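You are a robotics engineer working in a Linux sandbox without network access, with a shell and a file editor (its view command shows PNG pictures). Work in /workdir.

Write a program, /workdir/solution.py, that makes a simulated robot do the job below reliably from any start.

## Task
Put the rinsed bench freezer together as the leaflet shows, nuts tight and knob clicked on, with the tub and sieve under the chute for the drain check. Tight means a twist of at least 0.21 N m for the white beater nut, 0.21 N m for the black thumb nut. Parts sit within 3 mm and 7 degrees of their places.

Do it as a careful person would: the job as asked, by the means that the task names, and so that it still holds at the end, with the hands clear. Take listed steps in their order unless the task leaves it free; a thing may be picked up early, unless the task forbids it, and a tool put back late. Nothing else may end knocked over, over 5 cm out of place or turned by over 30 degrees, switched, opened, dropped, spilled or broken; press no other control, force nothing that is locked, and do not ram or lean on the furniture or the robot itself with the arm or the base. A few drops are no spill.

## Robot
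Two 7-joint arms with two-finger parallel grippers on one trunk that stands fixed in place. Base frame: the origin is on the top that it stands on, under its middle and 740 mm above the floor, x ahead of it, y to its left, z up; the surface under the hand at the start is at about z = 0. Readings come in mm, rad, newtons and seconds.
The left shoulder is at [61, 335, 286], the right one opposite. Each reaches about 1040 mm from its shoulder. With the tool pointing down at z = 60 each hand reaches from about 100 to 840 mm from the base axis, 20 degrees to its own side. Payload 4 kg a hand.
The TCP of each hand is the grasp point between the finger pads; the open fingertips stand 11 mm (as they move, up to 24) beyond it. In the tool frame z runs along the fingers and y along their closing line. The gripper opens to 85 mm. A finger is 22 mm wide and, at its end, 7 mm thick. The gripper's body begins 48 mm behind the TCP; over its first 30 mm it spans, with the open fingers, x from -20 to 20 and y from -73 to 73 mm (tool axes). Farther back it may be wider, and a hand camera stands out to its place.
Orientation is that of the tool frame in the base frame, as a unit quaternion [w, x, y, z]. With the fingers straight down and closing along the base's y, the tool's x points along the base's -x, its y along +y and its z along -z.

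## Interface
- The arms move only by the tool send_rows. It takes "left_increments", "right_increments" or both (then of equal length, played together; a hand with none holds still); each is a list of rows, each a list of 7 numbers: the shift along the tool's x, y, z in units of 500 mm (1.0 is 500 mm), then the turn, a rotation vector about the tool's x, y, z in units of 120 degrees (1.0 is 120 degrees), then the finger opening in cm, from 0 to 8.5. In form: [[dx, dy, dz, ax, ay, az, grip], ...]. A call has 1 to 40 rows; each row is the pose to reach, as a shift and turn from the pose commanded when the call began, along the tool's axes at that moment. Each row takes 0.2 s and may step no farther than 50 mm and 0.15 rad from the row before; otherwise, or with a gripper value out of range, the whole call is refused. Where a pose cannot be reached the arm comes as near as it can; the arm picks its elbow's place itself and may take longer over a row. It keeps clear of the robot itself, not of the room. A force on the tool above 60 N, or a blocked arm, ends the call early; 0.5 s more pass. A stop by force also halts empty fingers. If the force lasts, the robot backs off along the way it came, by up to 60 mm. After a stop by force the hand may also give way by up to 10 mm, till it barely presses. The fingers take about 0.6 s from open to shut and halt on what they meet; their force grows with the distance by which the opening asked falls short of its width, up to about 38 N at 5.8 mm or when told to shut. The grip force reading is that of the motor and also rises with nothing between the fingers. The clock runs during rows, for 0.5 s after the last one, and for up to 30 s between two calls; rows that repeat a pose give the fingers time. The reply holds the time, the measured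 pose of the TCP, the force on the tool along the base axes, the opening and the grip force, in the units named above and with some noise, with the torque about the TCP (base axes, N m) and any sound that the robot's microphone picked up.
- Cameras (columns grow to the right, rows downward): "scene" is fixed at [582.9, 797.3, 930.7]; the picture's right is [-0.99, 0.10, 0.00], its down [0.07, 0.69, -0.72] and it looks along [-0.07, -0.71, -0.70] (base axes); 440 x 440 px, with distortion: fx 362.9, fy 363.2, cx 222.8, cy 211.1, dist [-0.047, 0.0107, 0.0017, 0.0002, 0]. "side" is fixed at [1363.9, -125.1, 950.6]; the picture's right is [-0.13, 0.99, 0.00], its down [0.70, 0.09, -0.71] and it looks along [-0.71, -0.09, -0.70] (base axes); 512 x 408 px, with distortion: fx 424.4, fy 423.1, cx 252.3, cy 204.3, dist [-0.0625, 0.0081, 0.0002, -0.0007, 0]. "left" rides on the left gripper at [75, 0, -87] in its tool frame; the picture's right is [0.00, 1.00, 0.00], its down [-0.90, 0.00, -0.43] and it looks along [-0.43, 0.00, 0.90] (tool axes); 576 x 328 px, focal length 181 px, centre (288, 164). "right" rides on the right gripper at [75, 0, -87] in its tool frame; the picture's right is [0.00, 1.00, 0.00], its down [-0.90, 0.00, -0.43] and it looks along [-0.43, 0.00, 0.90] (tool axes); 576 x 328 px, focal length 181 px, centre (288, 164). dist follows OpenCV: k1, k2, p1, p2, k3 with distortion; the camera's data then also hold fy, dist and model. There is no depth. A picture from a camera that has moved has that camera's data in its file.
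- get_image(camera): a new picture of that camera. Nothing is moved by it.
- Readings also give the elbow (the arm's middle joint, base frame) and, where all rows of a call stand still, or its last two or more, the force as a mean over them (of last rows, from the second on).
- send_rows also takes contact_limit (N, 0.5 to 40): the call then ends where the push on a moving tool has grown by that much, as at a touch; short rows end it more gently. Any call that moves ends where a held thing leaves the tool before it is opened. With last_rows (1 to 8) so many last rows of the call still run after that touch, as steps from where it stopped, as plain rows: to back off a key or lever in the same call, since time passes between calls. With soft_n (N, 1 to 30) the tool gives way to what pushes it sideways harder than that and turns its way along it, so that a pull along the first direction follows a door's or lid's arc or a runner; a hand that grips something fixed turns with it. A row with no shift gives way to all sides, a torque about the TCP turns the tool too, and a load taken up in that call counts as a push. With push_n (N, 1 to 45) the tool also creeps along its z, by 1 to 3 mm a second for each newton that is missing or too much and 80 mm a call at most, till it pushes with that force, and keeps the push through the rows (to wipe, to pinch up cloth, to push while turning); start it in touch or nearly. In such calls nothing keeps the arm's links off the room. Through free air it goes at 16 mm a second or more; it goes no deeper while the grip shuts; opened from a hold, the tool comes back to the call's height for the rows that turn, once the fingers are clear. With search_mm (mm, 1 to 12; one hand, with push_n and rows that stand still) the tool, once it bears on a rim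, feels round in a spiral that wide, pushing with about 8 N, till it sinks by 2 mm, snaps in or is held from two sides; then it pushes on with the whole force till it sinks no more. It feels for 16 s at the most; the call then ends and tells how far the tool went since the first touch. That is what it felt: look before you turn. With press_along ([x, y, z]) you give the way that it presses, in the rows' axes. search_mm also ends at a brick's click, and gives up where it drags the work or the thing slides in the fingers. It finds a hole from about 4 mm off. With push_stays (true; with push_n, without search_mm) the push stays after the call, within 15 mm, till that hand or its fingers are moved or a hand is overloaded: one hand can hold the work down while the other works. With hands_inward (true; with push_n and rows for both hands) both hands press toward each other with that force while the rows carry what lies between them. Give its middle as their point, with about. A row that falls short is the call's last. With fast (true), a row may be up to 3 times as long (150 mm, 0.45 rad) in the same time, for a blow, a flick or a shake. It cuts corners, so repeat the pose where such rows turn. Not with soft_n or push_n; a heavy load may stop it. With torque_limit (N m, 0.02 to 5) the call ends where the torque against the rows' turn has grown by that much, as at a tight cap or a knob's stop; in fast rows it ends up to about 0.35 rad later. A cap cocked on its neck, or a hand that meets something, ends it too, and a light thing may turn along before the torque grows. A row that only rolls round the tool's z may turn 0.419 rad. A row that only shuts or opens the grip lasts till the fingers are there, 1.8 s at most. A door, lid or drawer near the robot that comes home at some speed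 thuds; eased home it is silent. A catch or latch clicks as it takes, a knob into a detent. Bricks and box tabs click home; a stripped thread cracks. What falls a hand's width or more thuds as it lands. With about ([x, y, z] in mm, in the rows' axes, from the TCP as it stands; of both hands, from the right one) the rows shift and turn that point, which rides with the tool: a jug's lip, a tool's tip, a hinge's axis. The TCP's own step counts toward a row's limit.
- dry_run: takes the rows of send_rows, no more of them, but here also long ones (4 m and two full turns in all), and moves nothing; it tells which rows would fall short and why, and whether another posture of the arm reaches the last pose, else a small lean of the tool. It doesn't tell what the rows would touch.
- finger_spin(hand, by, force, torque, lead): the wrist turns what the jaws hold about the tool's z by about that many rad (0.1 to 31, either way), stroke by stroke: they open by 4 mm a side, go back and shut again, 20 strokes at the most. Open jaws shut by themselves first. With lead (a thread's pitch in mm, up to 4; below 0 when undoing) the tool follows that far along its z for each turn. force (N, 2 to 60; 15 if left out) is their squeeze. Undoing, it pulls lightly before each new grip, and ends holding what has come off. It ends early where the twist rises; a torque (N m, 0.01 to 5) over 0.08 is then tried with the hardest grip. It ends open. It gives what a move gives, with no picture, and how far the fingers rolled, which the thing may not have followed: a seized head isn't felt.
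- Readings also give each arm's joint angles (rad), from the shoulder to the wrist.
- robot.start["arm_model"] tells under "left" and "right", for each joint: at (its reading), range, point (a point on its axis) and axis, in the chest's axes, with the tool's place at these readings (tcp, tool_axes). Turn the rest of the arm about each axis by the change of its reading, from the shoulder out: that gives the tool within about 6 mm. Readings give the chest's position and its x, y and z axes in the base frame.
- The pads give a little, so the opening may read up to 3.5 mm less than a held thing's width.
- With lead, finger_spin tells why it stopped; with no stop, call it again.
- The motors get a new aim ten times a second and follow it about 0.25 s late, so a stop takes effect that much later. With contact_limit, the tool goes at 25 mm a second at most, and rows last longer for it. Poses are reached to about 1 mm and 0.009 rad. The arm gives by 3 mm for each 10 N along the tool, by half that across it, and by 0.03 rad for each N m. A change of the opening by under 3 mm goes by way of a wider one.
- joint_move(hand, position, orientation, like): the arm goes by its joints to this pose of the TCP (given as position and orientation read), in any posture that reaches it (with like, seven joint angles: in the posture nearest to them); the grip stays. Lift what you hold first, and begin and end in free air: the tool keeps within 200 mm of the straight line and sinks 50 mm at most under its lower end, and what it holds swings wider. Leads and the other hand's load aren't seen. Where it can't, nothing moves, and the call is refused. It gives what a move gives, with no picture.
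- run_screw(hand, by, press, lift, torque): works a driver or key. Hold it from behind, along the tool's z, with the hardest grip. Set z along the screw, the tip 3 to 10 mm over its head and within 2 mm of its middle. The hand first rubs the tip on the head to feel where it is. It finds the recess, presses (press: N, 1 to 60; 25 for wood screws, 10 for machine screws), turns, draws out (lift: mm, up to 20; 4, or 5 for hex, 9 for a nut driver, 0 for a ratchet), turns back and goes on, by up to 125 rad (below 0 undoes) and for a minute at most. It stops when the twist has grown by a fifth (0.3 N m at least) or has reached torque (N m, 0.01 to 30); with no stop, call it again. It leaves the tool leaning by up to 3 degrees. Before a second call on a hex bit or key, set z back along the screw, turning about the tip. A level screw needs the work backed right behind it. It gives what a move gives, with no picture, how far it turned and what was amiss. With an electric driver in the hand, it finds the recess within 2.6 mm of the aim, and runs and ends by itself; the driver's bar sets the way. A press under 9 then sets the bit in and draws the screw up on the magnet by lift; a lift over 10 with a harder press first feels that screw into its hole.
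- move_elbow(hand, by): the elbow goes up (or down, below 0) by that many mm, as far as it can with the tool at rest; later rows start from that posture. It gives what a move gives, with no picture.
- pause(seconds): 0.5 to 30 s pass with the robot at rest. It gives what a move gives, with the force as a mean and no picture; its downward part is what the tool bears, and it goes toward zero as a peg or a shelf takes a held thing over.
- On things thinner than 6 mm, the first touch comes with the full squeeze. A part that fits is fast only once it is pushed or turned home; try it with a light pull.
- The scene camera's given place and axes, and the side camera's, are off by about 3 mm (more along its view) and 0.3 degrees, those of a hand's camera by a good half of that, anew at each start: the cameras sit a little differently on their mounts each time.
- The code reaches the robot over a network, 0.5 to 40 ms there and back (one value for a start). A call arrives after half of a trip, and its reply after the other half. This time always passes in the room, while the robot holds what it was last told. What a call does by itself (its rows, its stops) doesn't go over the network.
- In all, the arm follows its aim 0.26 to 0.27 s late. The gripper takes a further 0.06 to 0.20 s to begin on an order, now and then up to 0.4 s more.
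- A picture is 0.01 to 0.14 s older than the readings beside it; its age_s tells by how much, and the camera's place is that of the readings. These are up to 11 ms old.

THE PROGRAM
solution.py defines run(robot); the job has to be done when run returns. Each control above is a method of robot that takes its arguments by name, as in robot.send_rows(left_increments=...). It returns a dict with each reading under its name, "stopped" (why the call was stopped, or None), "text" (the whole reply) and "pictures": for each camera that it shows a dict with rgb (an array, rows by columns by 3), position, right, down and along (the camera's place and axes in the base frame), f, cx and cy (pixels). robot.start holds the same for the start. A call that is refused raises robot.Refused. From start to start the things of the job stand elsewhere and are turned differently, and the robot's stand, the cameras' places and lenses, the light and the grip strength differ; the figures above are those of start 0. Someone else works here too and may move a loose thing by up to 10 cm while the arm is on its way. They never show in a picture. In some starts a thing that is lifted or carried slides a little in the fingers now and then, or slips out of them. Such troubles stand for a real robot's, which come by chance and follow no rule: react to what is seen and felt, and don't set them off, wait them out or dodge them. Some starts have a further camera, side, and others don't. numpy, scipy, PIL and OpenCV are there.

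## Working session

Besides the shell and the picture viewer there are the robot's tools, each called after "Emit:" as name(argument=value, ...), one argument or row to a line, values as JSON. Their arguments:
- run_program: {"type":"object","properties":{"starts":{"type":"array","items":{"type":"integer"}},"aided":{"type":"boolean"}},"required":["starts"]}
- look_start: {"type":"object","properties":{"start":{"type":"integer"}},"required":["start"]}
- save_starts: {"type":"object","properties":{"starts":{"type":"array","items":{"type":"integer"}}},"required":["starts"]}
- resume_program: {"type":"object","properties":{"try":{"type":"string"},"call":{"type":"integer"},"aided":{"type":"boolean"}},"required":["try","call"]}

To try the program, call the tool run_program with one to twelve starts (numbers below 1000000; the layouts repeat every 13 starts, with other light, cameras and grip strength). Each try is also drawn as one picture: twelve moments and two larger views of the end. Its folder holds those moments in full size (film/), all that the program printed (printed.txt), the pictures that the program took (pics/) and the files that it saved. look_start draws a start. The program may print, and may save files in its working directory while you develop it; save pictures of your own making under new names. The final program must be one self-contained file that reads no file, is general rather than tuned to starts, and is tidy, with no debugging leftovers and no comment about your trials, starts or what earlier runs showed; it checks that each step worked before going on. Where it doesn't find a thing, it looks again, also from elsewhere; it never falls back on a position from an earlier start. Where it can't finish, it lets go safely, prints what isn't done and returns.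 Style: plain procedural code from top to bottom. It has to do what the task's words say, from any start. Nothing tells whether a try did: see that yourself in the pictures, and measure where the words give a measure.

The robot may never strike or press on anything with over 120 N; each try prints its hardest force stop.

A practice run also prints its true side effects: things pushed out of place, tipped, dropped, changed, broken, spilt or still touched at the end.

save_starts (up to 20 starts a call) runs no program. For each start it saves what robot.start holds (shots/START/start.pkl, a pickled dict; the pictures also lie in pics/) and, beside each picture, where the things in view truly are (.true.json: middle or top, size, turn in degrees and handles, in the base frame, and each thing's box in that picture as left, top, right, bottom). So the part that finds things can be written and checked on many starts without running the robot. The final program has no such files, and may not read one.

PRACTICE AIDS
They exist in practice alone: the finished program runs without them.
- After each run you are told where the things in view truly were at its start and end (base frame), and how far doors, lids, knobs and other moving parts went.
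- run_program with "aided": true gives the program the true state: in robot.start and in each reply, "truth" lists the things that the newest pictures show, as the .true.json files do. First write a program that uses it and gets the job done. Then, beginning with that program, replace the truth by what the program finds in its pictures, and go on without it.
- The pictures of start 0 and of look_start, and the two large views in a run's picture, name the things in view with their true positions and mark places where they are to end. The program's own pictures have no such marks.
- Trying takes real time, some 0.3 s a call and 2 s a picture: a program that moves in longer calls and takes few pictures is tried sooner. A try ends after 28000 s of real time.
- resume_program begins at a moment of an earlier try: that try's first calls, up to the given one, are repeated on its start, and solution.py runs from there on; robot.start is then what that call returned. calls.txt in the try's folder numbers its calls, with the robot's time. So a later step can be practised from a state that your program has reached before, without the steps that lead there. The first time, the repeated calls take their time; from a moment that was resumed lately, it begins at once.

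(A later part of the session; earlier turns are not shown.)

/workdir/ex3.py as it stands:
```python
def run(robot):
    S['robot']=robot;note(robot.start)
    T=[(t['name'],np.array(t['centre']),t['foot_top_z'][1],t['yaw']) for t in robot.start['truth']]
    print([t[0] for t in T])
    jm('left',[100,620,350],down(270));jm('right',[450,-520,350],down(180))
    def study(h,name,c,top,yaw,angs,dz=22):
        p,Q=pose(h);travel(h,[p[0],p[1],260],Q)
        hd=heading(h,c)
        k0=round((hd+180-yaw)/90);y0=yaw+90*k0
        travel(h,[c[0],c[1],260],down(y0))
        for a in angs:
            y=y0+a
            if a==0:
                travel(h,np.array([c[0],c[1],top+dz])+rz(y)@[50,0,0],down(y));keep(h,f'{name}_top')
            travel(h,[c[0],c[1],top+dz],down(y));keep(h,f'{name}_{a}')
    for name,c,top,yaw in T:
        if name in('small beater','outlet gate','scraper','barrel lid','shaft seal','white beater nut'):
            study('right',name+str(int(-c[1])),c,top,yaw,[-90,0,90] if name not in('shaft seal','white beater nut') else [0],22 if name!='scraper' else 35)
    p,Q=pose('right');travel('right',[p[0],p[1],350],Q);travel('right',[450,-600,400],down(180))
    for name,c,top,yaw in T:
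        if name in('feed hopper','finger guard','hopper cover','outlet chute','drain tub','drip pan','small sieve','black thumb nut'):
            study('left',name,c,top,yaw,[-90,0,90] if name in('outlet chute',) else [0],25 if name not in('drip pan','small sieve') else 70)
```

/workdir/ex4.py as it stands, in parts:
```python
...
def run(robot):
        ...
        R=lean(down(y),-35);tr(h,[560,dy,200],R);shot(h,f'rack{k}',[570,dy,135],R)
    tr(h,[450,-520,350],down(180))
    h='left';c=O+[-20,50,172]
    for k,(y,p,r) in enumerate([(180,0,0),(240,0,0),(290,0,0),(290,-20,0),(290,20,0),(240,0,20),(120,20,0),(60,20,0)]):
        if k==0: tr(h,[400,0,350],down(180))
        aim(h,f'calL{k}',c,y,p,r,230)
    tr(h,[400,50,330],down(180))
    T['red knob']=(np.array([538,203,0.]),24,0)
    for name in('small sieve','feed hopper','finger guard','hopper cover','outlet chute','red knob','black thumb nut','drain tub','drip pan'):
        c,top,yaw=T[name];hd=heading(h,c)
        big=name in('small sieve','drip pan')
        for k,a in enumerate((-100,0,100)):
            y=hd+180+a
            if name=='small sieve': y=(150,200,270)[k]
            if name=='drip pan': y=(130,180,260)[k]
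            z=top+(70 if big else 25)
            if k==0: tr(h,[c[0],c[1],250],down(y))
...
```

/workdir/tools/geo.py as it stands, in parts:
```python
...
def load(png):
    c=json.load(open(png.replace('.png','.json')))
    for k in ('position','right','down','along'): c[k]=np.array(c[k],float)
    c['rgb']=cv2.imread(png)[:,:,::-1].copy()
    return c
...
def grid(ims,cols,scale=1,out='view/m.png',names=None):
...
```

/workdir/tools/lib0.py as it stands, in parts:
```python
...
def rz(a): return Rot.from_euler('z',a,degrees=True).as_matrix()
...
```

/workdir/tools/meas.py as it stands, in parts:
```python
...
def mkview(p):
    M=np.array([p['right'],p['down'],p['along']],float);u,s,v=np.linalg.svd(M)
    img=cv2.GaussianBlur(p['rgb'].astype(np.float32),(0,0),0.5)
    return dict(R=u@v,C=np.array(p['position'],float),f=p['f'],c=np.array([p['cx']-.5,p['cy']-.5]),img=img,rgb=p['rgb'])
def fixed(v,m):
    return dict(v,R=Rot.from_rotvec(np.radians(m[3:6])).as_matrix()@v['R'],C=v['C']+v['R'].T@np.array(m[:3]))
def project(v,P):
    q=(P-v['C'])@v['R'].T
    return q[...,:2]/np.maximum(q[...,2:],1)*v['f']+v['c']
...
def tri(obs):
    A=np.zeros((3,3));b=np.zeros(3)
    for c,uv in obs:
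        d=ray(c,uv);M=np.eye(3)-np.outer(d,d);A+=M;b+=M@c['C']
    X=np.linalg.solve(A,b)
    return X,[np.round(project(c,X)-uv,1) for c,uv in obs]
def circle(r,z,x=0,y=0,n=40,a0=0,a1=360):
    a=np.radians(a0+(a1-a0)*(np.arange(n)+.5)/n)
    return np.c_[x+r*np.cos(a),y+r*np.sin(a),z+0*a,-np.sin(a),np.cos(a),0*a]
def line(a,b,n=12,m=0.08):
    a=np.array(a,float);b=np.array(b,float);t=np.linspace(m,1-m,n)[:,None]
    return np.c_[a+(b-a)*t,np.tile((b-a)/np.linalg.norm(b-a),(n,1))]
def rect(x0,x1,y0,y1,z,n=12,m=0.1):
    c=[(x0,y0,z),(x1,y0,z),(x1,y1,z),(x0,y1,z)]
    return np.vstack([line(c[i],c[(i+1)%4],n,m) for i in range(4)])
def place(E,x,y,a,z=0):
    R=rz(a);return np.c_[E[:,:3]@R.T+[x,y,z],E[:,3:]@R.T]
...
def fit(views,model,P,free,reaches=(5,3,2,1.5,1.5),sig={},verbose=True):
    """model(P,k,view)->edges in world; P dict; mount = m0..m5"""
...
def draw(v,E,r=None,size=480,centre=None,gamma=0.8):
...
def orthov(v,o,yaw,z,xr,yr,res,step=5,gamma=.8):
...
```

View /workdir/view/m.png

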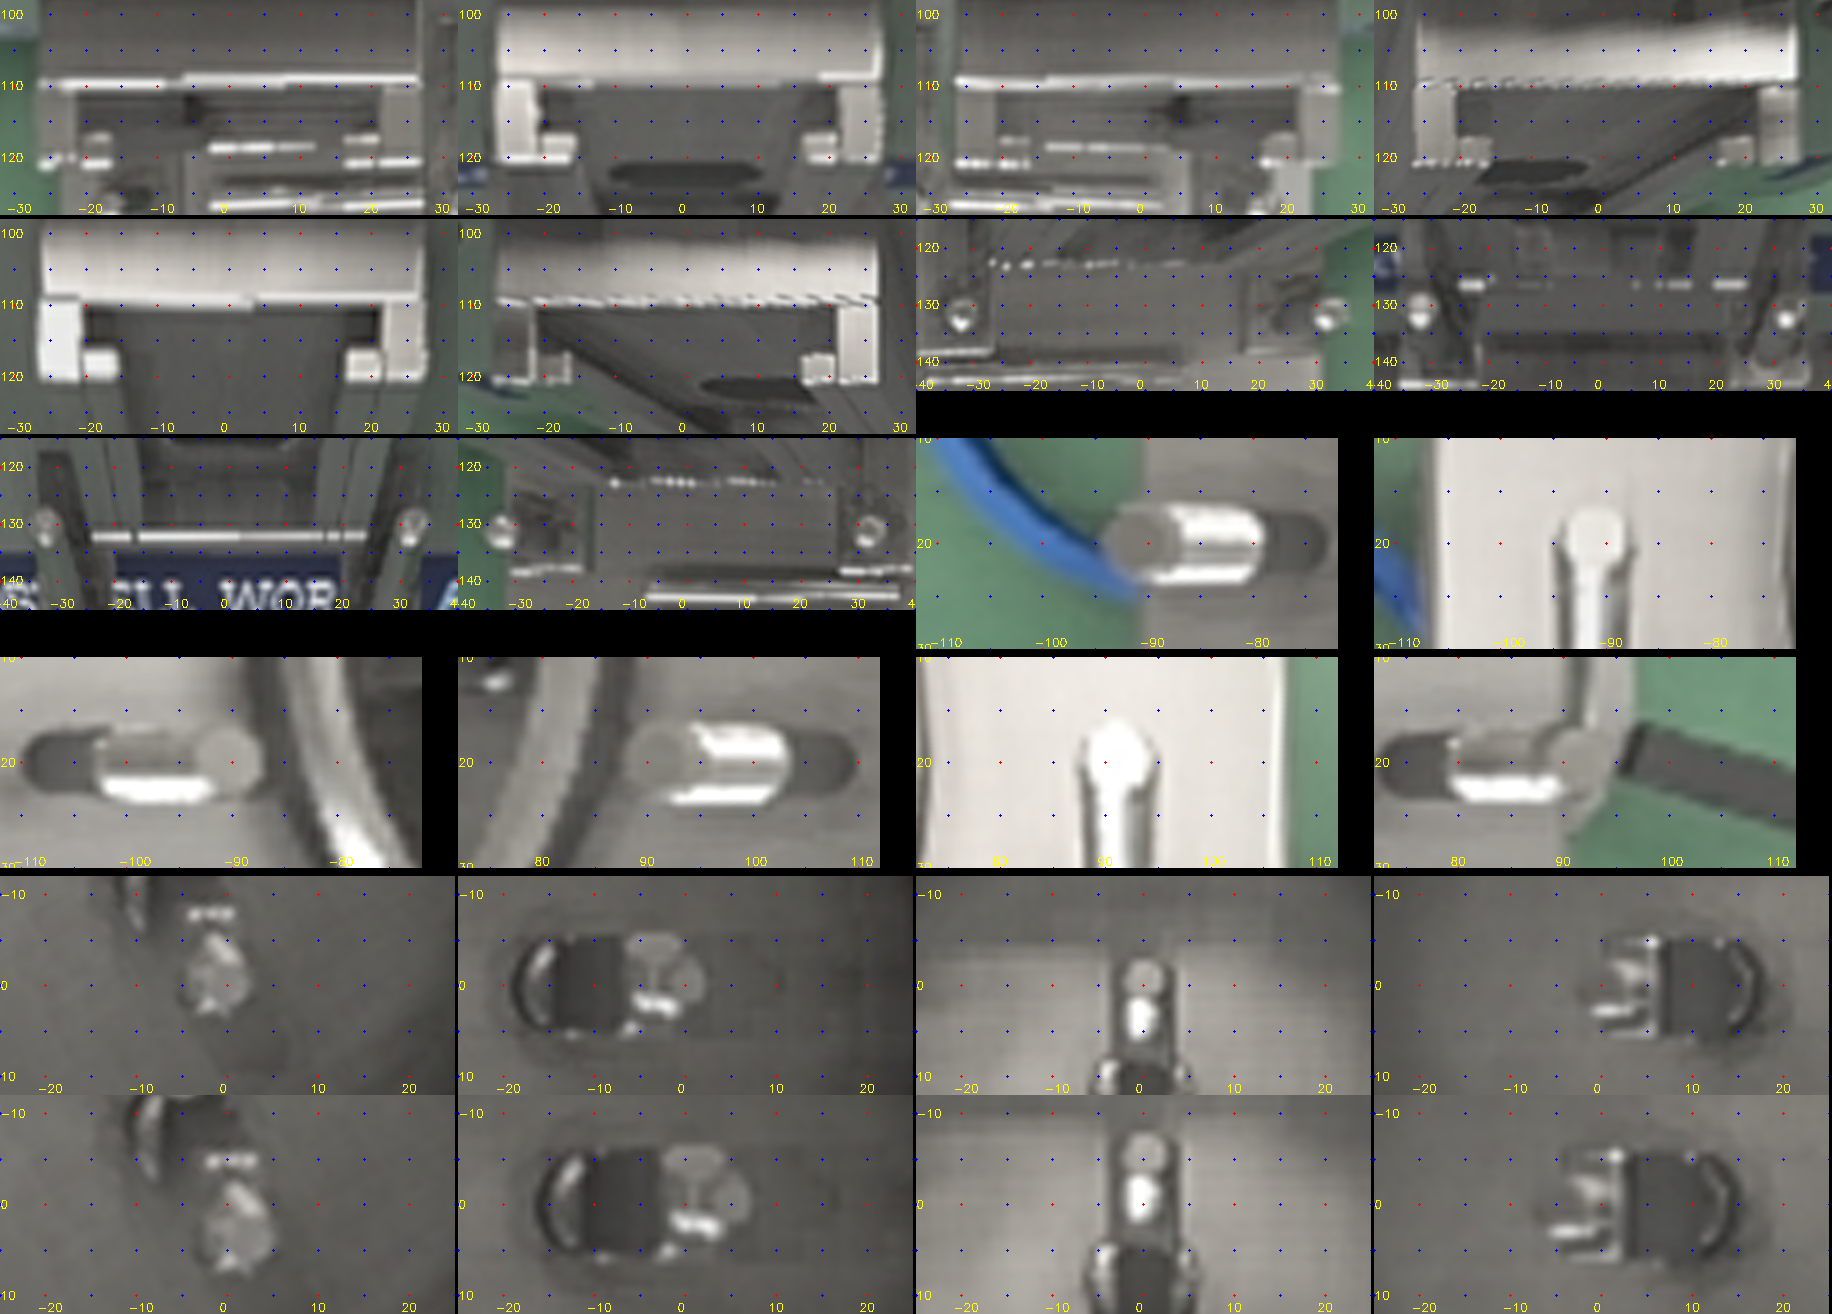

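```bash
cd /workdir; cat > /tmp/a.py <<'E'
import sys;sys.path.insert(0,'tools')
from meas import *
out,W=pickle.load(open('w007.pkl','rb'));M=['m0','m1','m2','m3','m4','m5']
V=pickle.load(open('v005.pkl','rb'));iL=list(V).index('feed hopper_top')
for i,(k,v) in enumerate(V.items()): W[k+'*']=fixed(mkview(v),[out['R' if i<iL else 'L'][m] for m in M])
pickle.dump((out,W),open('wall.pkl','wb'))
ims=[]
def F(keys,P,fn,free=None,reaches=(4,3,2,1.5,1.5),show=(0,)):
    T={k:W[k] for k in W if k.startswith(keys)}
    print(keys,len(T))
    def model(P,k,v): return place(np.vstack(fn(P)),P['x'],P['y'],P.get('a',0))
    Q,_=fit(T,model,P,free or list(P),reaches,sig={n:3 for n in P})
    for s in show:
        k=list(T)[s];ims.append(draw(T[k],model(Q,k,T[k]),size=310))
    return Q
c=circle
F('shaft seal',dict(x=611,y=-371,ro=12.5,ri=8,z=12),lambda P:[c(P['ro'],P['z']),c(P['ri'],P['z'])],show=(0,1))
F('white beater',dict(x=608,y=-430,ro=13.5,ri=3.2,z=18),lambda P:[c(P['ro'],P['z']),c(P['ri'],P['z'])],show=(1,))
F('black thumb',dict(x=608,y=207,ro=13.5,ri=4,z=18),lambda P:[c(P['ro'],P['z']),c(P['ri'],P['z'])],show=(1,))
F('feed hopper',dict(x=236,y=12,ro=28,ri=24,z=58),lambda P:[c(P['ro'],P['z']),c(P['ri'],P['z'])],show=(0,1))
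F('finger guard',dict(x=267,y=187,ro=20,ri=15.5,z=4,rp=4,zp=22),lambda P:[c(P['ro'],P['z']),c(P['ri'],P['z']),c(P['rp'],P['zp'],n=16)],show=(0,1))
F('hopper cover',dict(x=405,y=219,ro=29,z=8,rp=7,zp=26),lambda P:[c(P['ro'],P['z']),c(P['rp'],P['zp'],n=16)],show=(0,1))
F('drain tub',dict(x=580,y=75,ro=45,ri=41,z=53,rb=33,zb=3),lambda P:[c(P['ro'],P['z']),c(P['ri'],P['z']),c(P['rb'],P['zb'])],show=(0,1))
F('gasket',dict(x=313,y=-439,ro=76,ri=68,z=10),lambda P:[c(P['ro'],P['z'],n=80),c(P['ri'],P['z'],n=80)],show=(0,))
F('barrel lid',dict(x=383,y=-685,a=20,r=78,z=4,hx=91,hy=-20,hr=4.5,er=14,cy=37,co=21,ci=18,cz=24),lambda P:[c(P['r'],P['z'],n=80),c(P['co'],P['cz'],0,P['cy']),c(P['ci'],P['cz'],0,P['cy'])]+[c(P['hr'],P['z'],s*P['hx'],P['hy'],12) for s in(1,-1)]+[c(P['er'],P['z'],s*P['hx'],P['hy'],12,-90*s,90*s if s>0 else 270) for s in(1,-1)],show=(0,2))
F('small beater',dict(x=490,y=-466,a=151,hx=11,hy=13.5,z=50,ix=4.5,iy=7,s0=35,s1=51,sy=7.5,sz=36,px=1.5,py=50,pz=24),lambda P:[rect(-P['hx'],P['hx'],-P['hy'],P['hy'],P['z']),rect(-P['ix'],P['ix'],-P['iy'],P['iy'],P['z'],6)]+[rect(s*P['s0'],s*P['s1'],-P['sy'],P['sy'],P['sz'],6) for s in(1,-1)]+[rect(-P['px'],P['px'],s*25,s*P['py'],P['pz'],6) for s in(1,-1)],reaches=(5,4,3,2,1.5),show=(0,1,2))
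F(('outlet chute_'),dict(x=371,y=101,a=121,ex=32,ey=17,z=27,eo=7.2,ei=3.3,w0=19.5,w1=22.5,y0=-12,y1=25,wz=28),lambda P:[c(P[r],P['z'],s*P['ex'],P['ey'],20) for s in(1,-1) for r in('eo','ei')]+[rect(s*P['w0'],s*P['w1'],P['y0'],P['y1'],P['wz'],6) for s in(1,-1)],show=(0,1,3))
F(('outlet gate'),dict(x=604,y=-509,a=83,hx=20.5,hy=6,z=96,r=5,zs=108),lambda P:[rect(-P['hx'],P['hx'],-P['hy'],P['hy'],P['z']),c(P['r'],P['zs'])],show=(0,1,2))
grid(ims,6)
n=['rack0','rack1','rack2','small sieve0','small sieve2','drip pan_top*','red knob0','red knob1','red knob2']
grid([W[k]['rgb'][:250,138:438] for k in n[:6]]+[W[k]['rgb'][110:230,228:348] for k in n[6:]],3,2,out='view/m2.png',names=n)
E
python3 /tmp/a.py
```

```text
shaft seal 2
x=610.55(0.07) y=-371.71(0.03) ro=12.91(0.04) ri=8.40(0.03) z=10.71(0.17) | med res 0.249
white beater 2
x=607.81(0.05) y=-430.10(0.04) ro=13.47(0.04) ri=3.17(0.02) z=17.37(0.13) | med res 0.132
black thumb 5
x=607.91(0.02) y=206.70(0.02) ro=13.19(0.03) ri=3.93(0.02) z=18.22(0.04) | med res 0.29
feed hopper 5
x=235.72(0.02) y=12.06(0.02) ro=29.27(0.02) ri=25.23(0.02) z=57.70(0.05) | med res 0.283
finger guard 5
x=266.59(0.02) y=186.89(0.02) ro=18.62(0.02) ri=18.62(0.02) z=4.94(0.05) rp=5.04(0.05) zp=21.39(0.11) | med res 0.182
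hopper cover 5
x=404.50(0.04) y=219.39(0.03) ro=29.45(0.03) z=8.18(0.08) rp=6.51(0.04) zp=25.88(0.13) | med res 0.183
drain tub 5
x=579.71(0.02) y=75.38(0.02) ro=46.10(0.03) ri=41.71(0.02) z=53.14(0.04) rb=33.45(0.04) zb=4.44(0.14) | med res 0.197
gasket 2
x=313.67(0.06) y=-440.13(0.05) ro=77.04(0.05) ri=68.82(0.06) z=10.21(0.12) | med res 0.276
barrel lid 4
x=384.05(0.02) y=-685.74(0.02) a=19.59(0.02) r=78.10(0.03) z=6.12(0.05) hx=91.12(0.04) hy=-20.00(0.04) hr=4.55(0.03) er=13.97(0.03) cy=36.75(0.06) co=19.54(0.04) ci=19.53(0.04) cz=22.72(0.07) | med res 0.259
small beater 4
x=490.64(0.02) y=-466.40(0.02) a=150.44(0.03) hx=11.10(0.03) hy=13.39(0.03) z=52.09(0.05) ix=4.26(0.03) iy=7.00(0.04) s0=33.91(0.04) s1=50.11(0.05) sy=7.40(0.03) sz=39.99(0.07) px=2.10(0.03) py=53.71(0.05) pz=24.40(0.09) | med res 0.188
outlet chute_ 4
x=370.86(1.29) y=101.65(0.77) a=120.72(0.04) ex=32.01(0.03) ey=16.28(1.50) z=25.94(0.05) eo=7.13(0.03) ei=3.15(0.02) w0=19.90(0.05) w1=23.00(0.05) y0=-11.71(1.50) y1=25.22(1.50) wz=27.73(0.07) | med res 0.34
outlet gate 4
x=604.12(0.03) y=-509.34(0.02) a=83.34(0.16) hx=19.96(0.03) hy=5.19(0.03) z=96.79(0.06) r=4.81(0.03) zs=106.85(0.08) | med res 0.247
```

View /workdir/view/m.png

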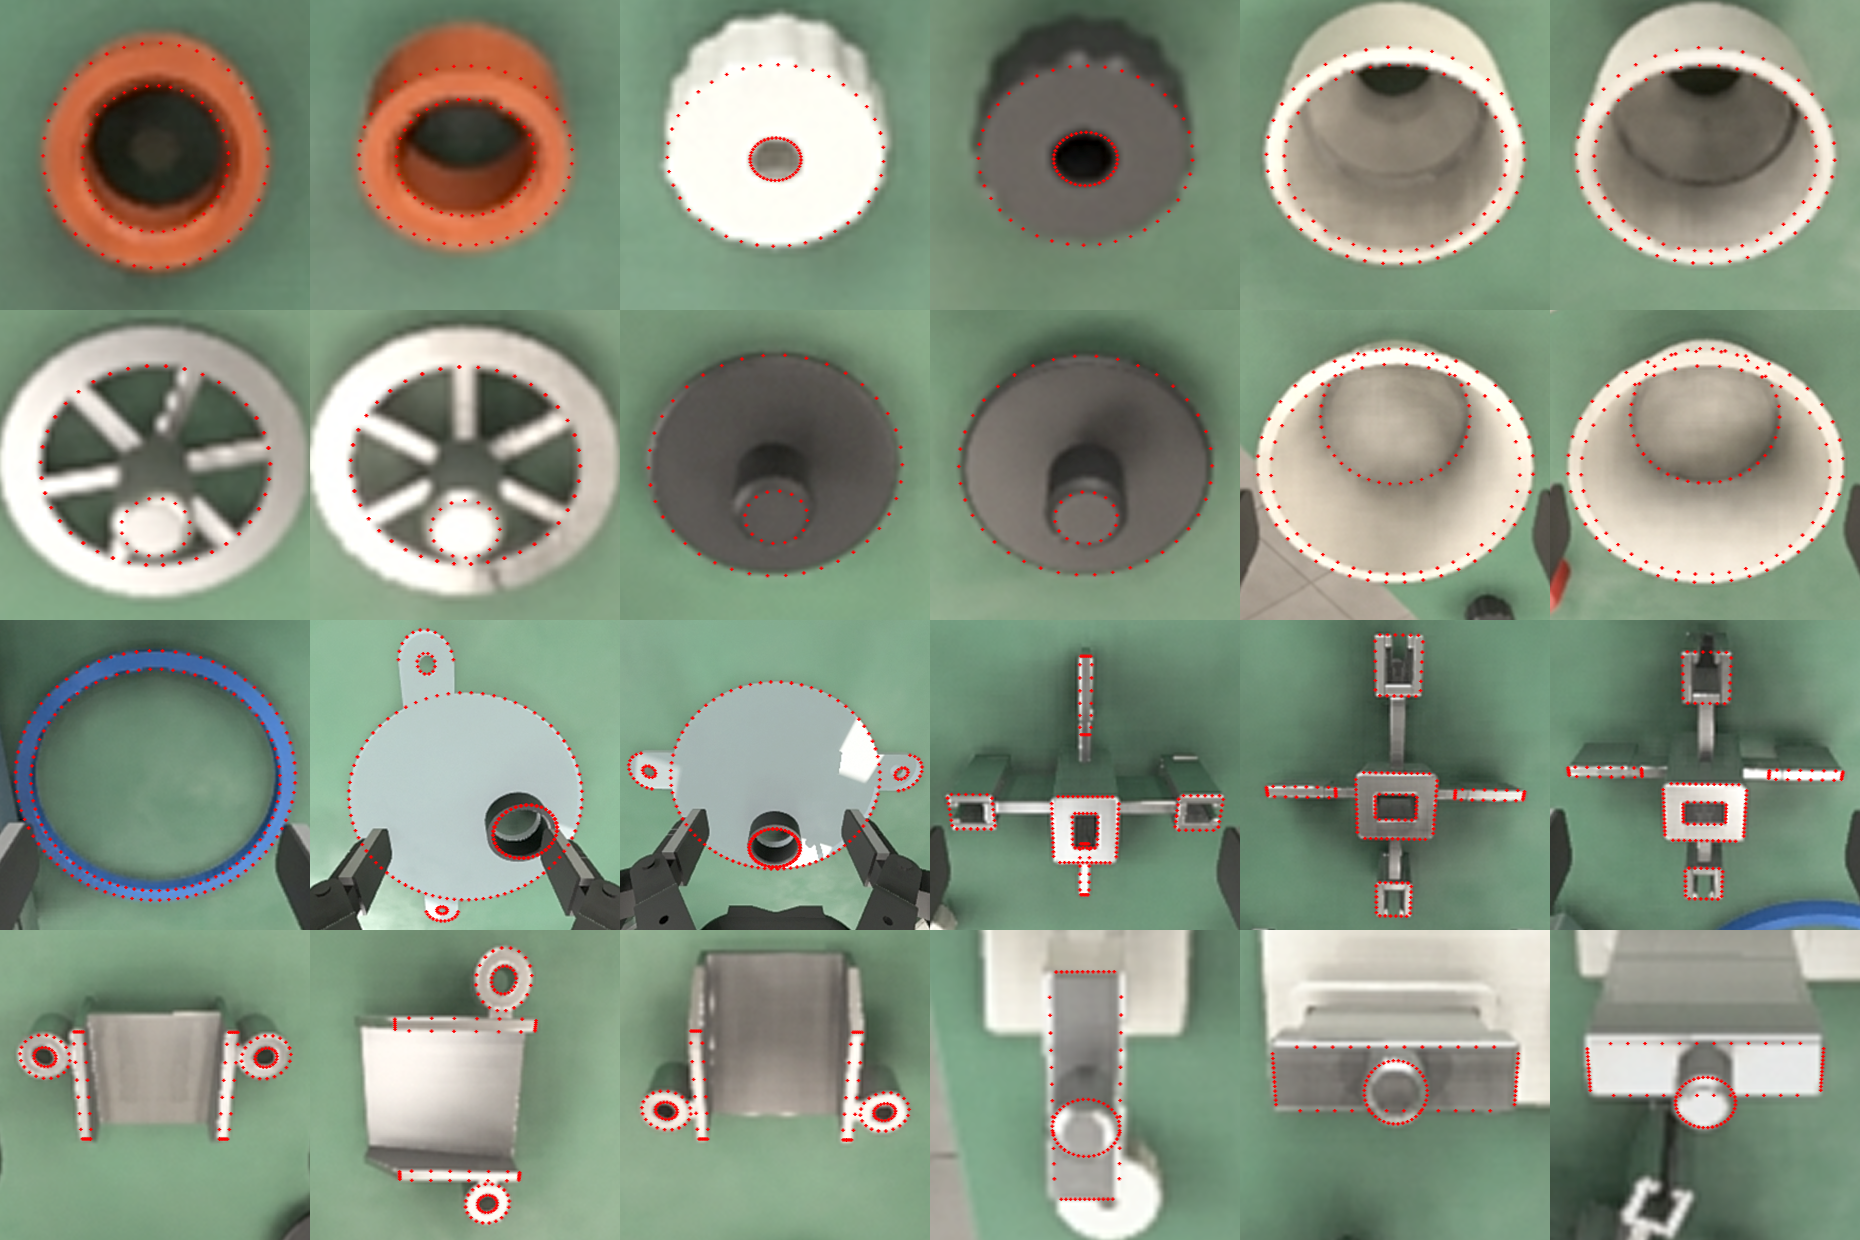

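View /workdir/view/m2.png

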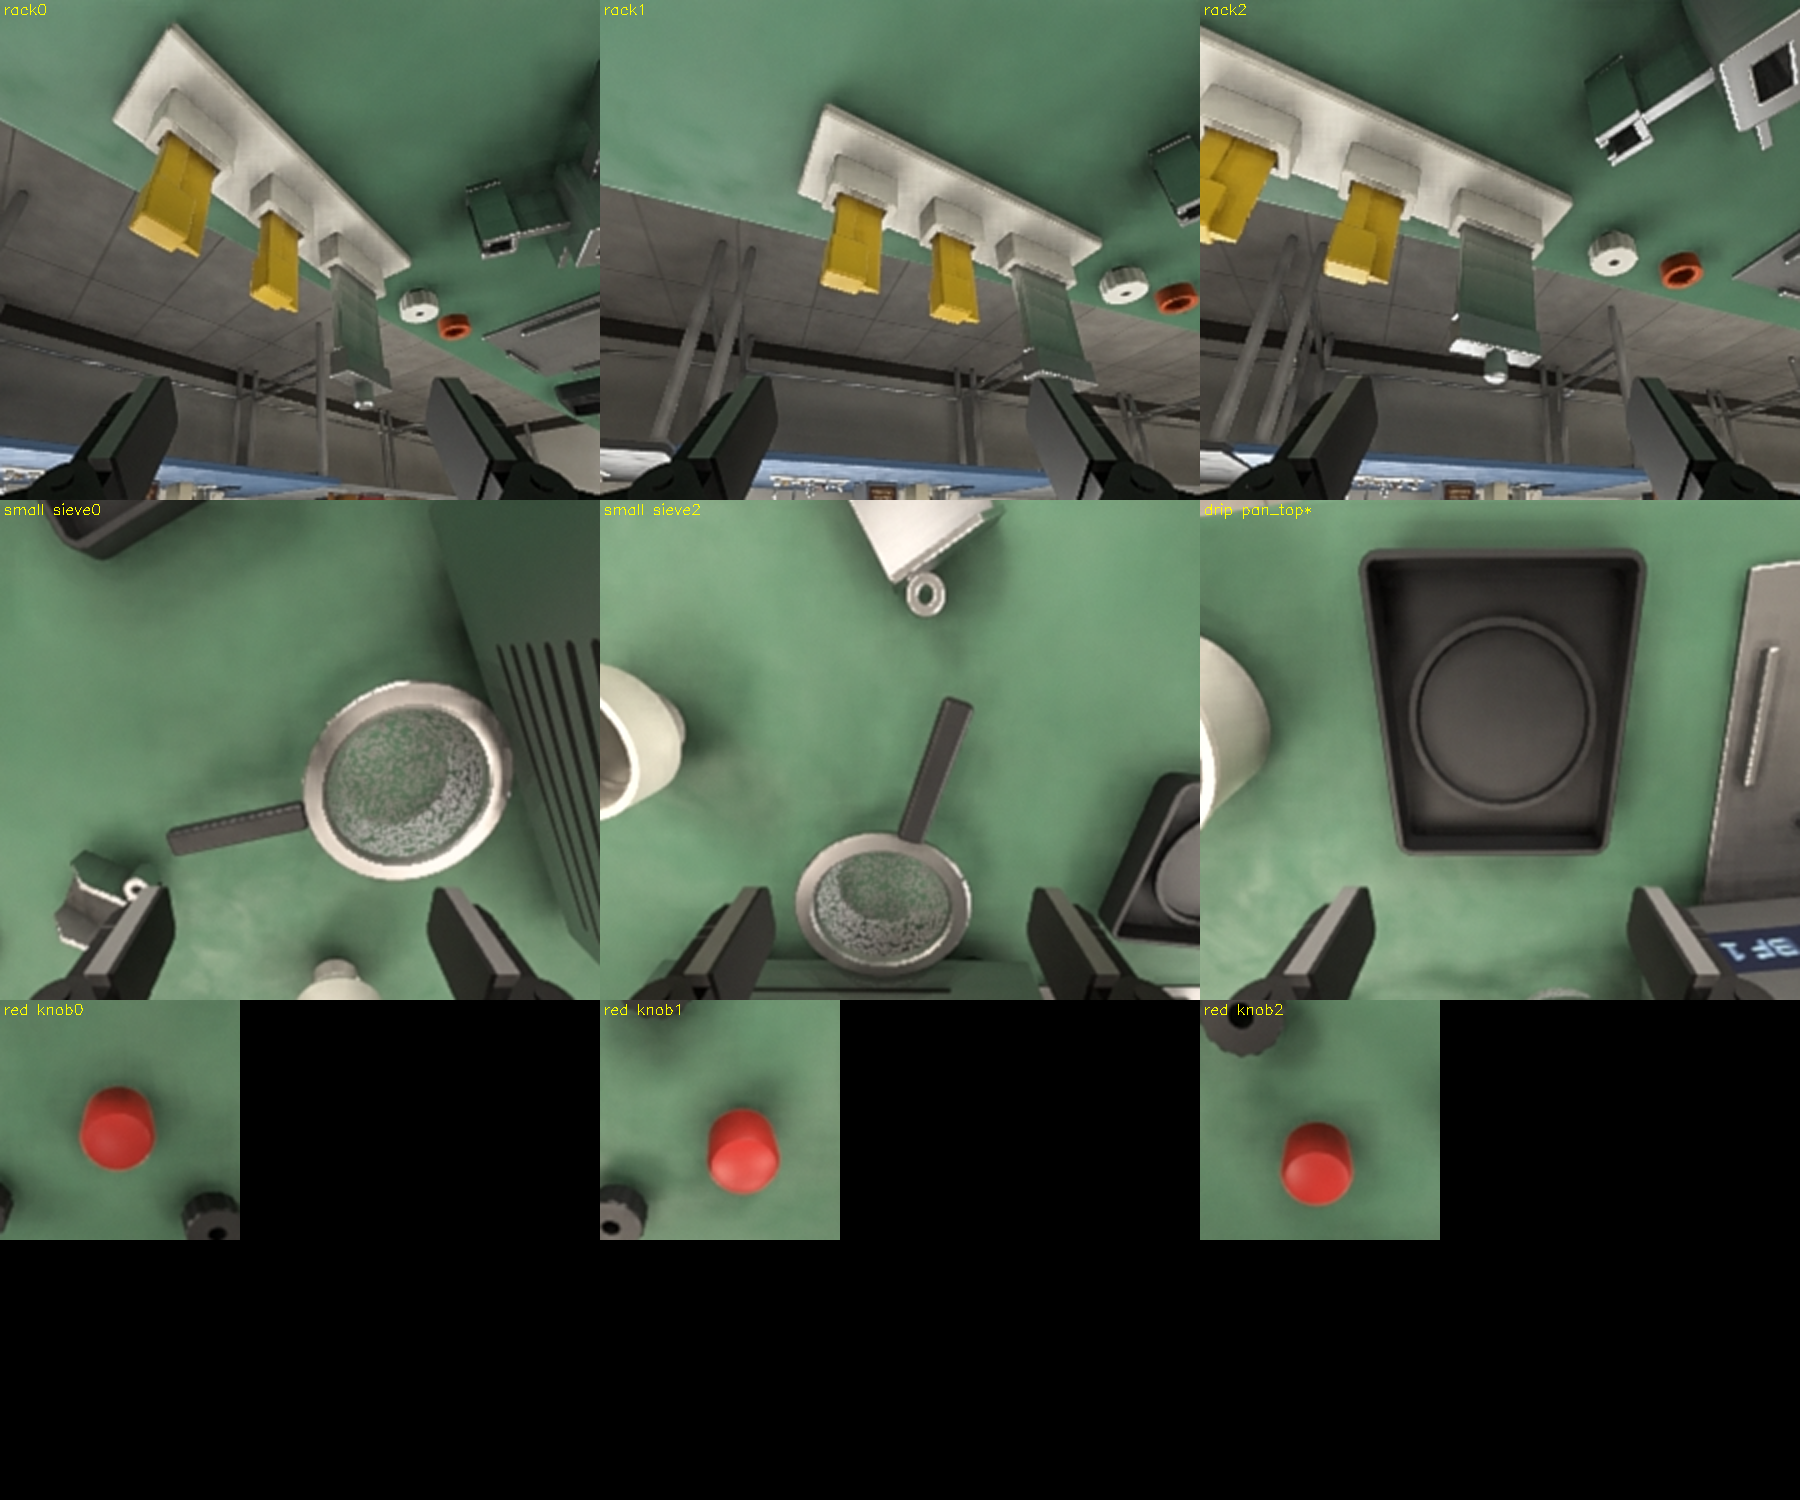

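```bash
cd /workdir; cat >> tools/meas.py <<'E'
def orthop(v,o,ex,ey,xr,yr,res,step=5,gamma=.7):
    xs=np.arange(xr[0],xr[1],res);ys=np.arange(yr[1],yr[0],-res);X,Y=np.meshgrid(xs,ys)
    P=np.array(o,float)+X[...,None]*np.array(ex)+Y[...,None]*np.array(ey);uv=project(v,P).astype(np.float32)
    im=cv2.remap(v['rgb'],uv[...,0],uv[...,1],cv2.INTER_CUBIC);im=(255*(im/255.)**gamma).astype(np.uint8)
    for x in range(int(np.ceil(xr[0]/step))*step,int(xr[1])+1,step):
        for y in range(int(np.ceil(yr[0]/step))*step,int(yr[1])+1,step):
            cv2.circle(im,(int(round((x-xr[0])/res)),int(round((yr[1]-y)/res))),1,(255,0,0) if x%(2*step)==0 and y%(2*step)==0 else (0,0,255),-1)
        if x%(2*step)==0: cv2.putText(im,str(x),(int((x-xr[0])/res)-8,im.shape[0]-3),0,.38,(0,0,0),1)
    for y in range(int(np.ceil(yr[0]/step/2))*step*2,int(yr[1])+1,step*2): cv2.putText(im,str(y),(0,int((yr[1]-y)/res)+4),0,.38,(0,0,0),1)
    return im
E
cat > /tmp/a.py <<'E'
import sys;sys.path.insert(0,'tools')
from meas import *
out,W=pickle.load(open('wall.pkl','rb'))
g=np.array([604.1,-509.3,0]);ex=rz(83.3)[:,0];ey=rz(83.3)[:,1]
a=orthop(W['rack2'],g+ey*4,ex,[0,0,1],(-145,45),(-10,120),0.2)
b=orthop(W['rack1'],g+ey*4,ex,[0,0,1],(-145,45),(-10,120),0.2)
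s=g-ex*63.4
ims=[orthov(W[k],s,83.3,74.5,(-20,20),(-20,20),0.127,5) for k in('scraper572_-90*','scraper572_top*','scraper572_0*','scraper572_90*','outlet gate509_-90*','scraper625_90*')]
r=[orthov(W[k],g,83.3,z,(-150,50),(-45,45),0.38,10) for z in(8,26) for k in('scraper572_-90*','scraper572_top*','scraper572_0*','outlet gate509_top*')]
grid([np.hstack([a,b]),np.hstack(ims),np.hstack(r)],1)
M=cv2.imread('view/m.png');M=M[M.any(axis=(1,2))];cv2.imwrite('view/m.png',M)
E
python3 /tmp/a.py
```

```text
(no output)
```

View /workdir/view/m.png

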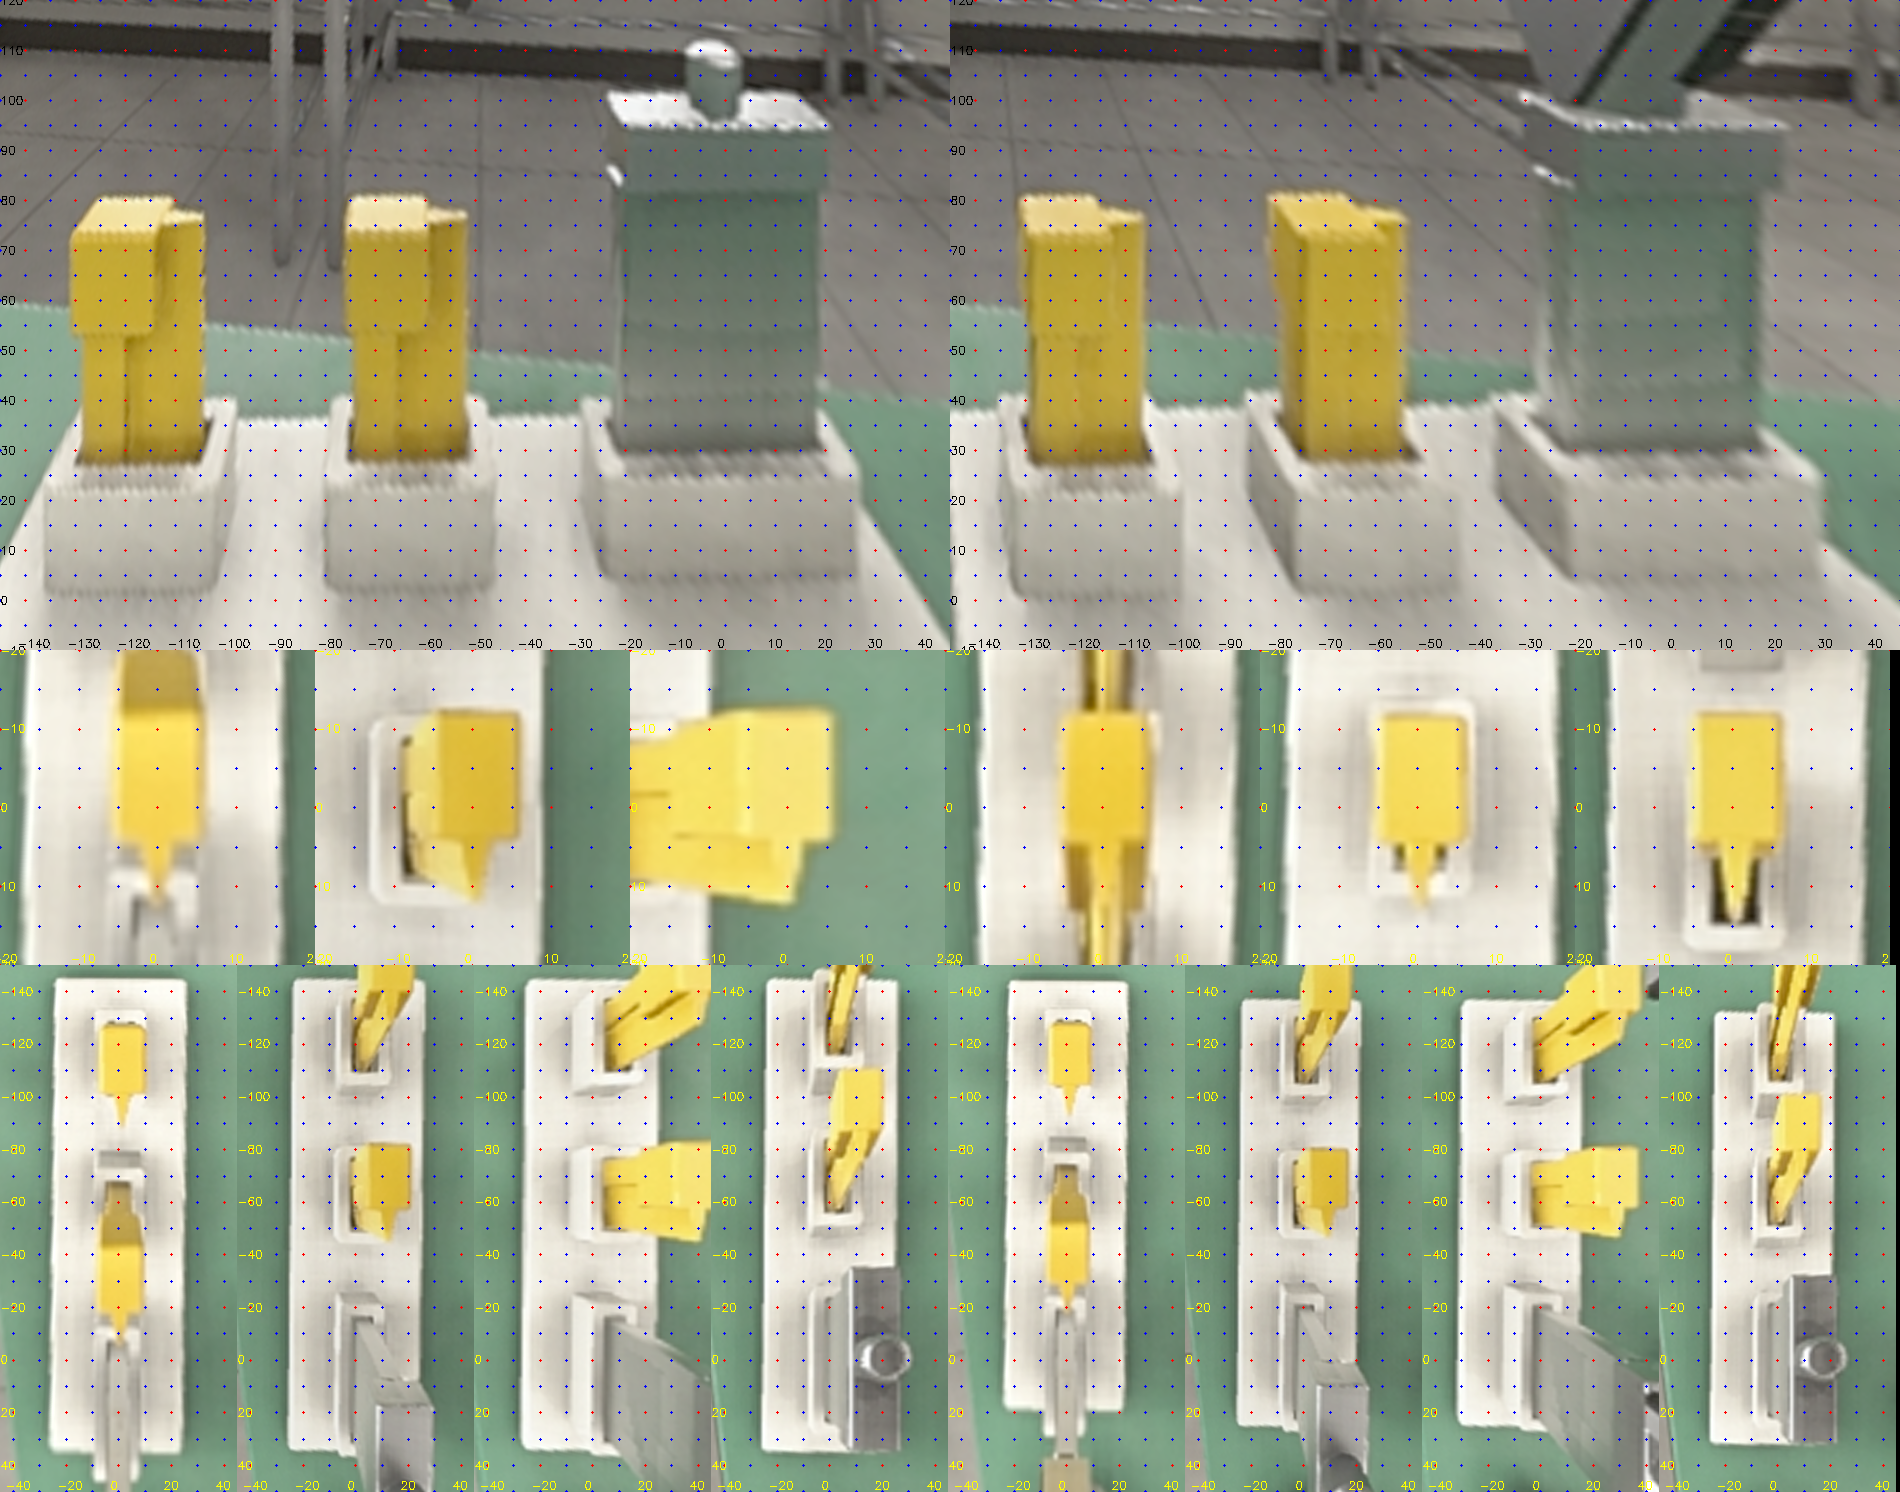

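```bash
cd /workdir; cat > /tmp/a.py <<'E'
import sys;sys.path.insert(0,'tools')
from meas import *
out,W=pickle.load(open('wall.pkl','rb'))
ims=[]
def F(keys,P,fn,free=None,reaches=(4,3,2,1.5,1.5),show=(0,),skip=()):
    T={k:W[k] for k in W if k.startswith(keys) and k not in skip}
    print(keys,len(T))
    def model(P,k,v): return place(np.vstack(fn(P)),P['x'],P['y'],P.get('a',0))
    Q,_=fit(T,model,P,free or list(P),reaches,sig={n:3 for n in P})
    for s in show:
        k=list(T)[s];ims.append(draw(T[k],model(Q,k,T[k]),size=310))
    return Q
c=circle
F('finger guard',dict(x=266.6,y=186.9,ro=25,ri=18.6,z=5,rp=5.5,zp=22),lambda P:[c(P['ro'],P['z']),c(P['ri'],P['z']),c(P['rp'],P['zp'],n=16)],show=(0,))
F('barrel lid',dict(x=384.05,y=-685.74,a=19.6,cy=37,co=21.5,ci=18.5,cz=24),lambda P:[c(P['co'],P['cz'],0,P['cy']),c(P['ci'],P['cz'],0,P['cy'])],['cy','co','ci','cz'],(1.5,1.5,1),show=(1,))
X=tri([(W['red knob0'],(228+118/2,110+138/2)),(W['red knob1'],(228+144/2,110+165/2)),(W['red knob2'],(228+117/2,110+178/2))]);print(X)
F('red knob',dict(x=X[0][0],y=X[0][1],r=14,z=22,r0=14),lambda P:[c(P['r'],P['z']),c(P['r0'],0)],show=(0,1))
o=np.array([364,-52,0])+rz(73)@[-34.5,0,0]
F('small sieve',dict(x=o[0],y=o[1],a=73,ro=49,ri=39,z=32,h0=50,h1=118,hw=7,hz=36),lambda P:[c(P['ro'],P['z'],n=60),c(P['ri'],P['z'],n=60),rect(P['h0'],P['h1'],-P['hw'],P['hw'],P['hz'])],show=(0,2,3))
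F('drip pan_',dict(x=560,y=-69,a=83,ox=52,oy=62,ix=49,iy=59,z=20,ro=42,ri=39,zr=7),lambda P:[rect(-P['ox'],P['ox'],-P['oy'],P['oy'],P['z'],20),rect(-P['ix'],P['ix'],-P['iy'],P['iy'],P['z'],20),c(P['ro'],P['zr']),c(P['ri'],P['zr'])],reaches=(3,2,1.5,1.5),show=(0,1))
g=np.array([604.1,-509.3,0])-rz(83.3)[:,0]*63.4
F(('scraper572','outlet gate509_-90','scraper625_90'),dict(x=g[0],y=g[1],a=83.3,x0=-12.3,x1=4.2,w=5.8,z=74.5,t=12.3),lambda P:[line((P['x0'],-P['w'],P['z']),(P['x0'],P['w'],P['z']))]+[e for s in(1,-1) for e in(line((P['x0'],s*P['w'],P['z']),(P['x1'],s*P['w'],P['z'])),line((P['x1'],s*2,P['z']),(P['t'],s*.3,P['z'])),line((P['x1'],s*3,P['z']),(P['x1'],s*P['w'],P['z']),3))],['y','x','a','x1','w','z','t'],reaches=(2,1.5,1.5),show=(1,))
grid(ims,6,out='view/m2.png')
e=rz(120.72);o=np.array([370.86,101.65,0])
a=[orthop(W['outlet chute_0*'],o+e[:,0]*x,e[:,1],[0,0,1],(-35,35),(-8,35),0.15) for x in(-23,20)]
a+=[orthov(W[k],(490.64,-466.4),150.44,40,(28,56),(-14,14),0.098) for k in('small beater466_-90*','small beater466_90*','small beater466_top*')]
b=[orthop(W['feed hopper0'],(235.7,12.06,0),W['feed hopper0']['R'][0],[0,0,1],(-35,35),(-25,80),0.25)]
for k in('small sieve2','drain tub1','rack0'):
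    pass
v=W['small sieve0'];b.append(orthop(v,(235.7,12.06,0),np.cross([0,0,1],(v['C']-[235.7,12.06,0])*[1,1,0])/np.linalg.norm((v['C']-[235.7,12.06,0])[:2]),[0,0,1],(-35,35),(-25,80),0.25))
for k,p in(('hopper cover0',(235.7,12.06,0)),('outlet chute1',(404.5,219.4,0)),('black thumb nut0',(579.7,75.4,0))):
    v=W[k];d=(v['C']-p)*[1,1,0];b.append(orthop(v,p,np.cross([0,0,1],d)/np.linalg.norm(d),[0,0,1],(-50,50),(-25,80),0.25))
grid([np.hstack([x[:285] for x in a]),np.hstack(b),cv2.imread('view/m2.png')[:,:,::-1]],1)
M=cv2.imread('view/m.png');M=M[M.any(axis=(1,2))];cv2.imwrite('view/m.png',M)
E
python3 /tmp/a.py
```

```text
finger guard 5
x=266.68(0.02) y=186.90(0.02) ro=24.97(0.02) ri=18.60(0.02) z=5.03(0.05) rp=5.56(0.04) zp=20.33(0.09) | med res 0.179
barrel lid 4
cy=36.52(0.05) co=20.12(0.04) ci=18.85(0.04) cz=23.63(0.07) | med res 0.442
(array([534.9772871 , 194.97133751,  21.38939672]), [array([-0. ,  0.6]), array([ 0.6, -0.3]), array([-0.4, -0.2])])
red knob 3
x=535.08(0.04) y=195.46(0.04) r=12.19(0.04) z=22.82(0.07) r0=13.00(0.05) | med res 0.36
small sieve 5
x=353.99(0.04) y=-84.89(0.03) a=72.93(0.04) ro=48.23(0.04) ri=39.75(0.03) z=31.36(0.08) h0=47.95(0.06) h1=117.57(0.06) hw=6.67(0.04) hz=34.01(0.11) | med res 0.215
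drip pan_ 2
x=559.74(0.05) y=-69.12(0.02) a=83.37(0.04) ox=52.26(0.06) oy=62.13(0.09) ix=49.15(0.06) iy=59.17(0.07) z=19.93(0.16) ro=41.90(0.06) ri=38.88(0.06) zr=9.36(0.19) | med res 0.119
('scraper572', 'outlet gate509_-90', 'scraper625_90') 6
y=-572.31(0.04) x=596.43(0.02) a=83.59(0.15) x1=4.26(0.06) w=6.09(0.03) z=73.93(0.09) t=17.16(0.44) | med res 0.256
```

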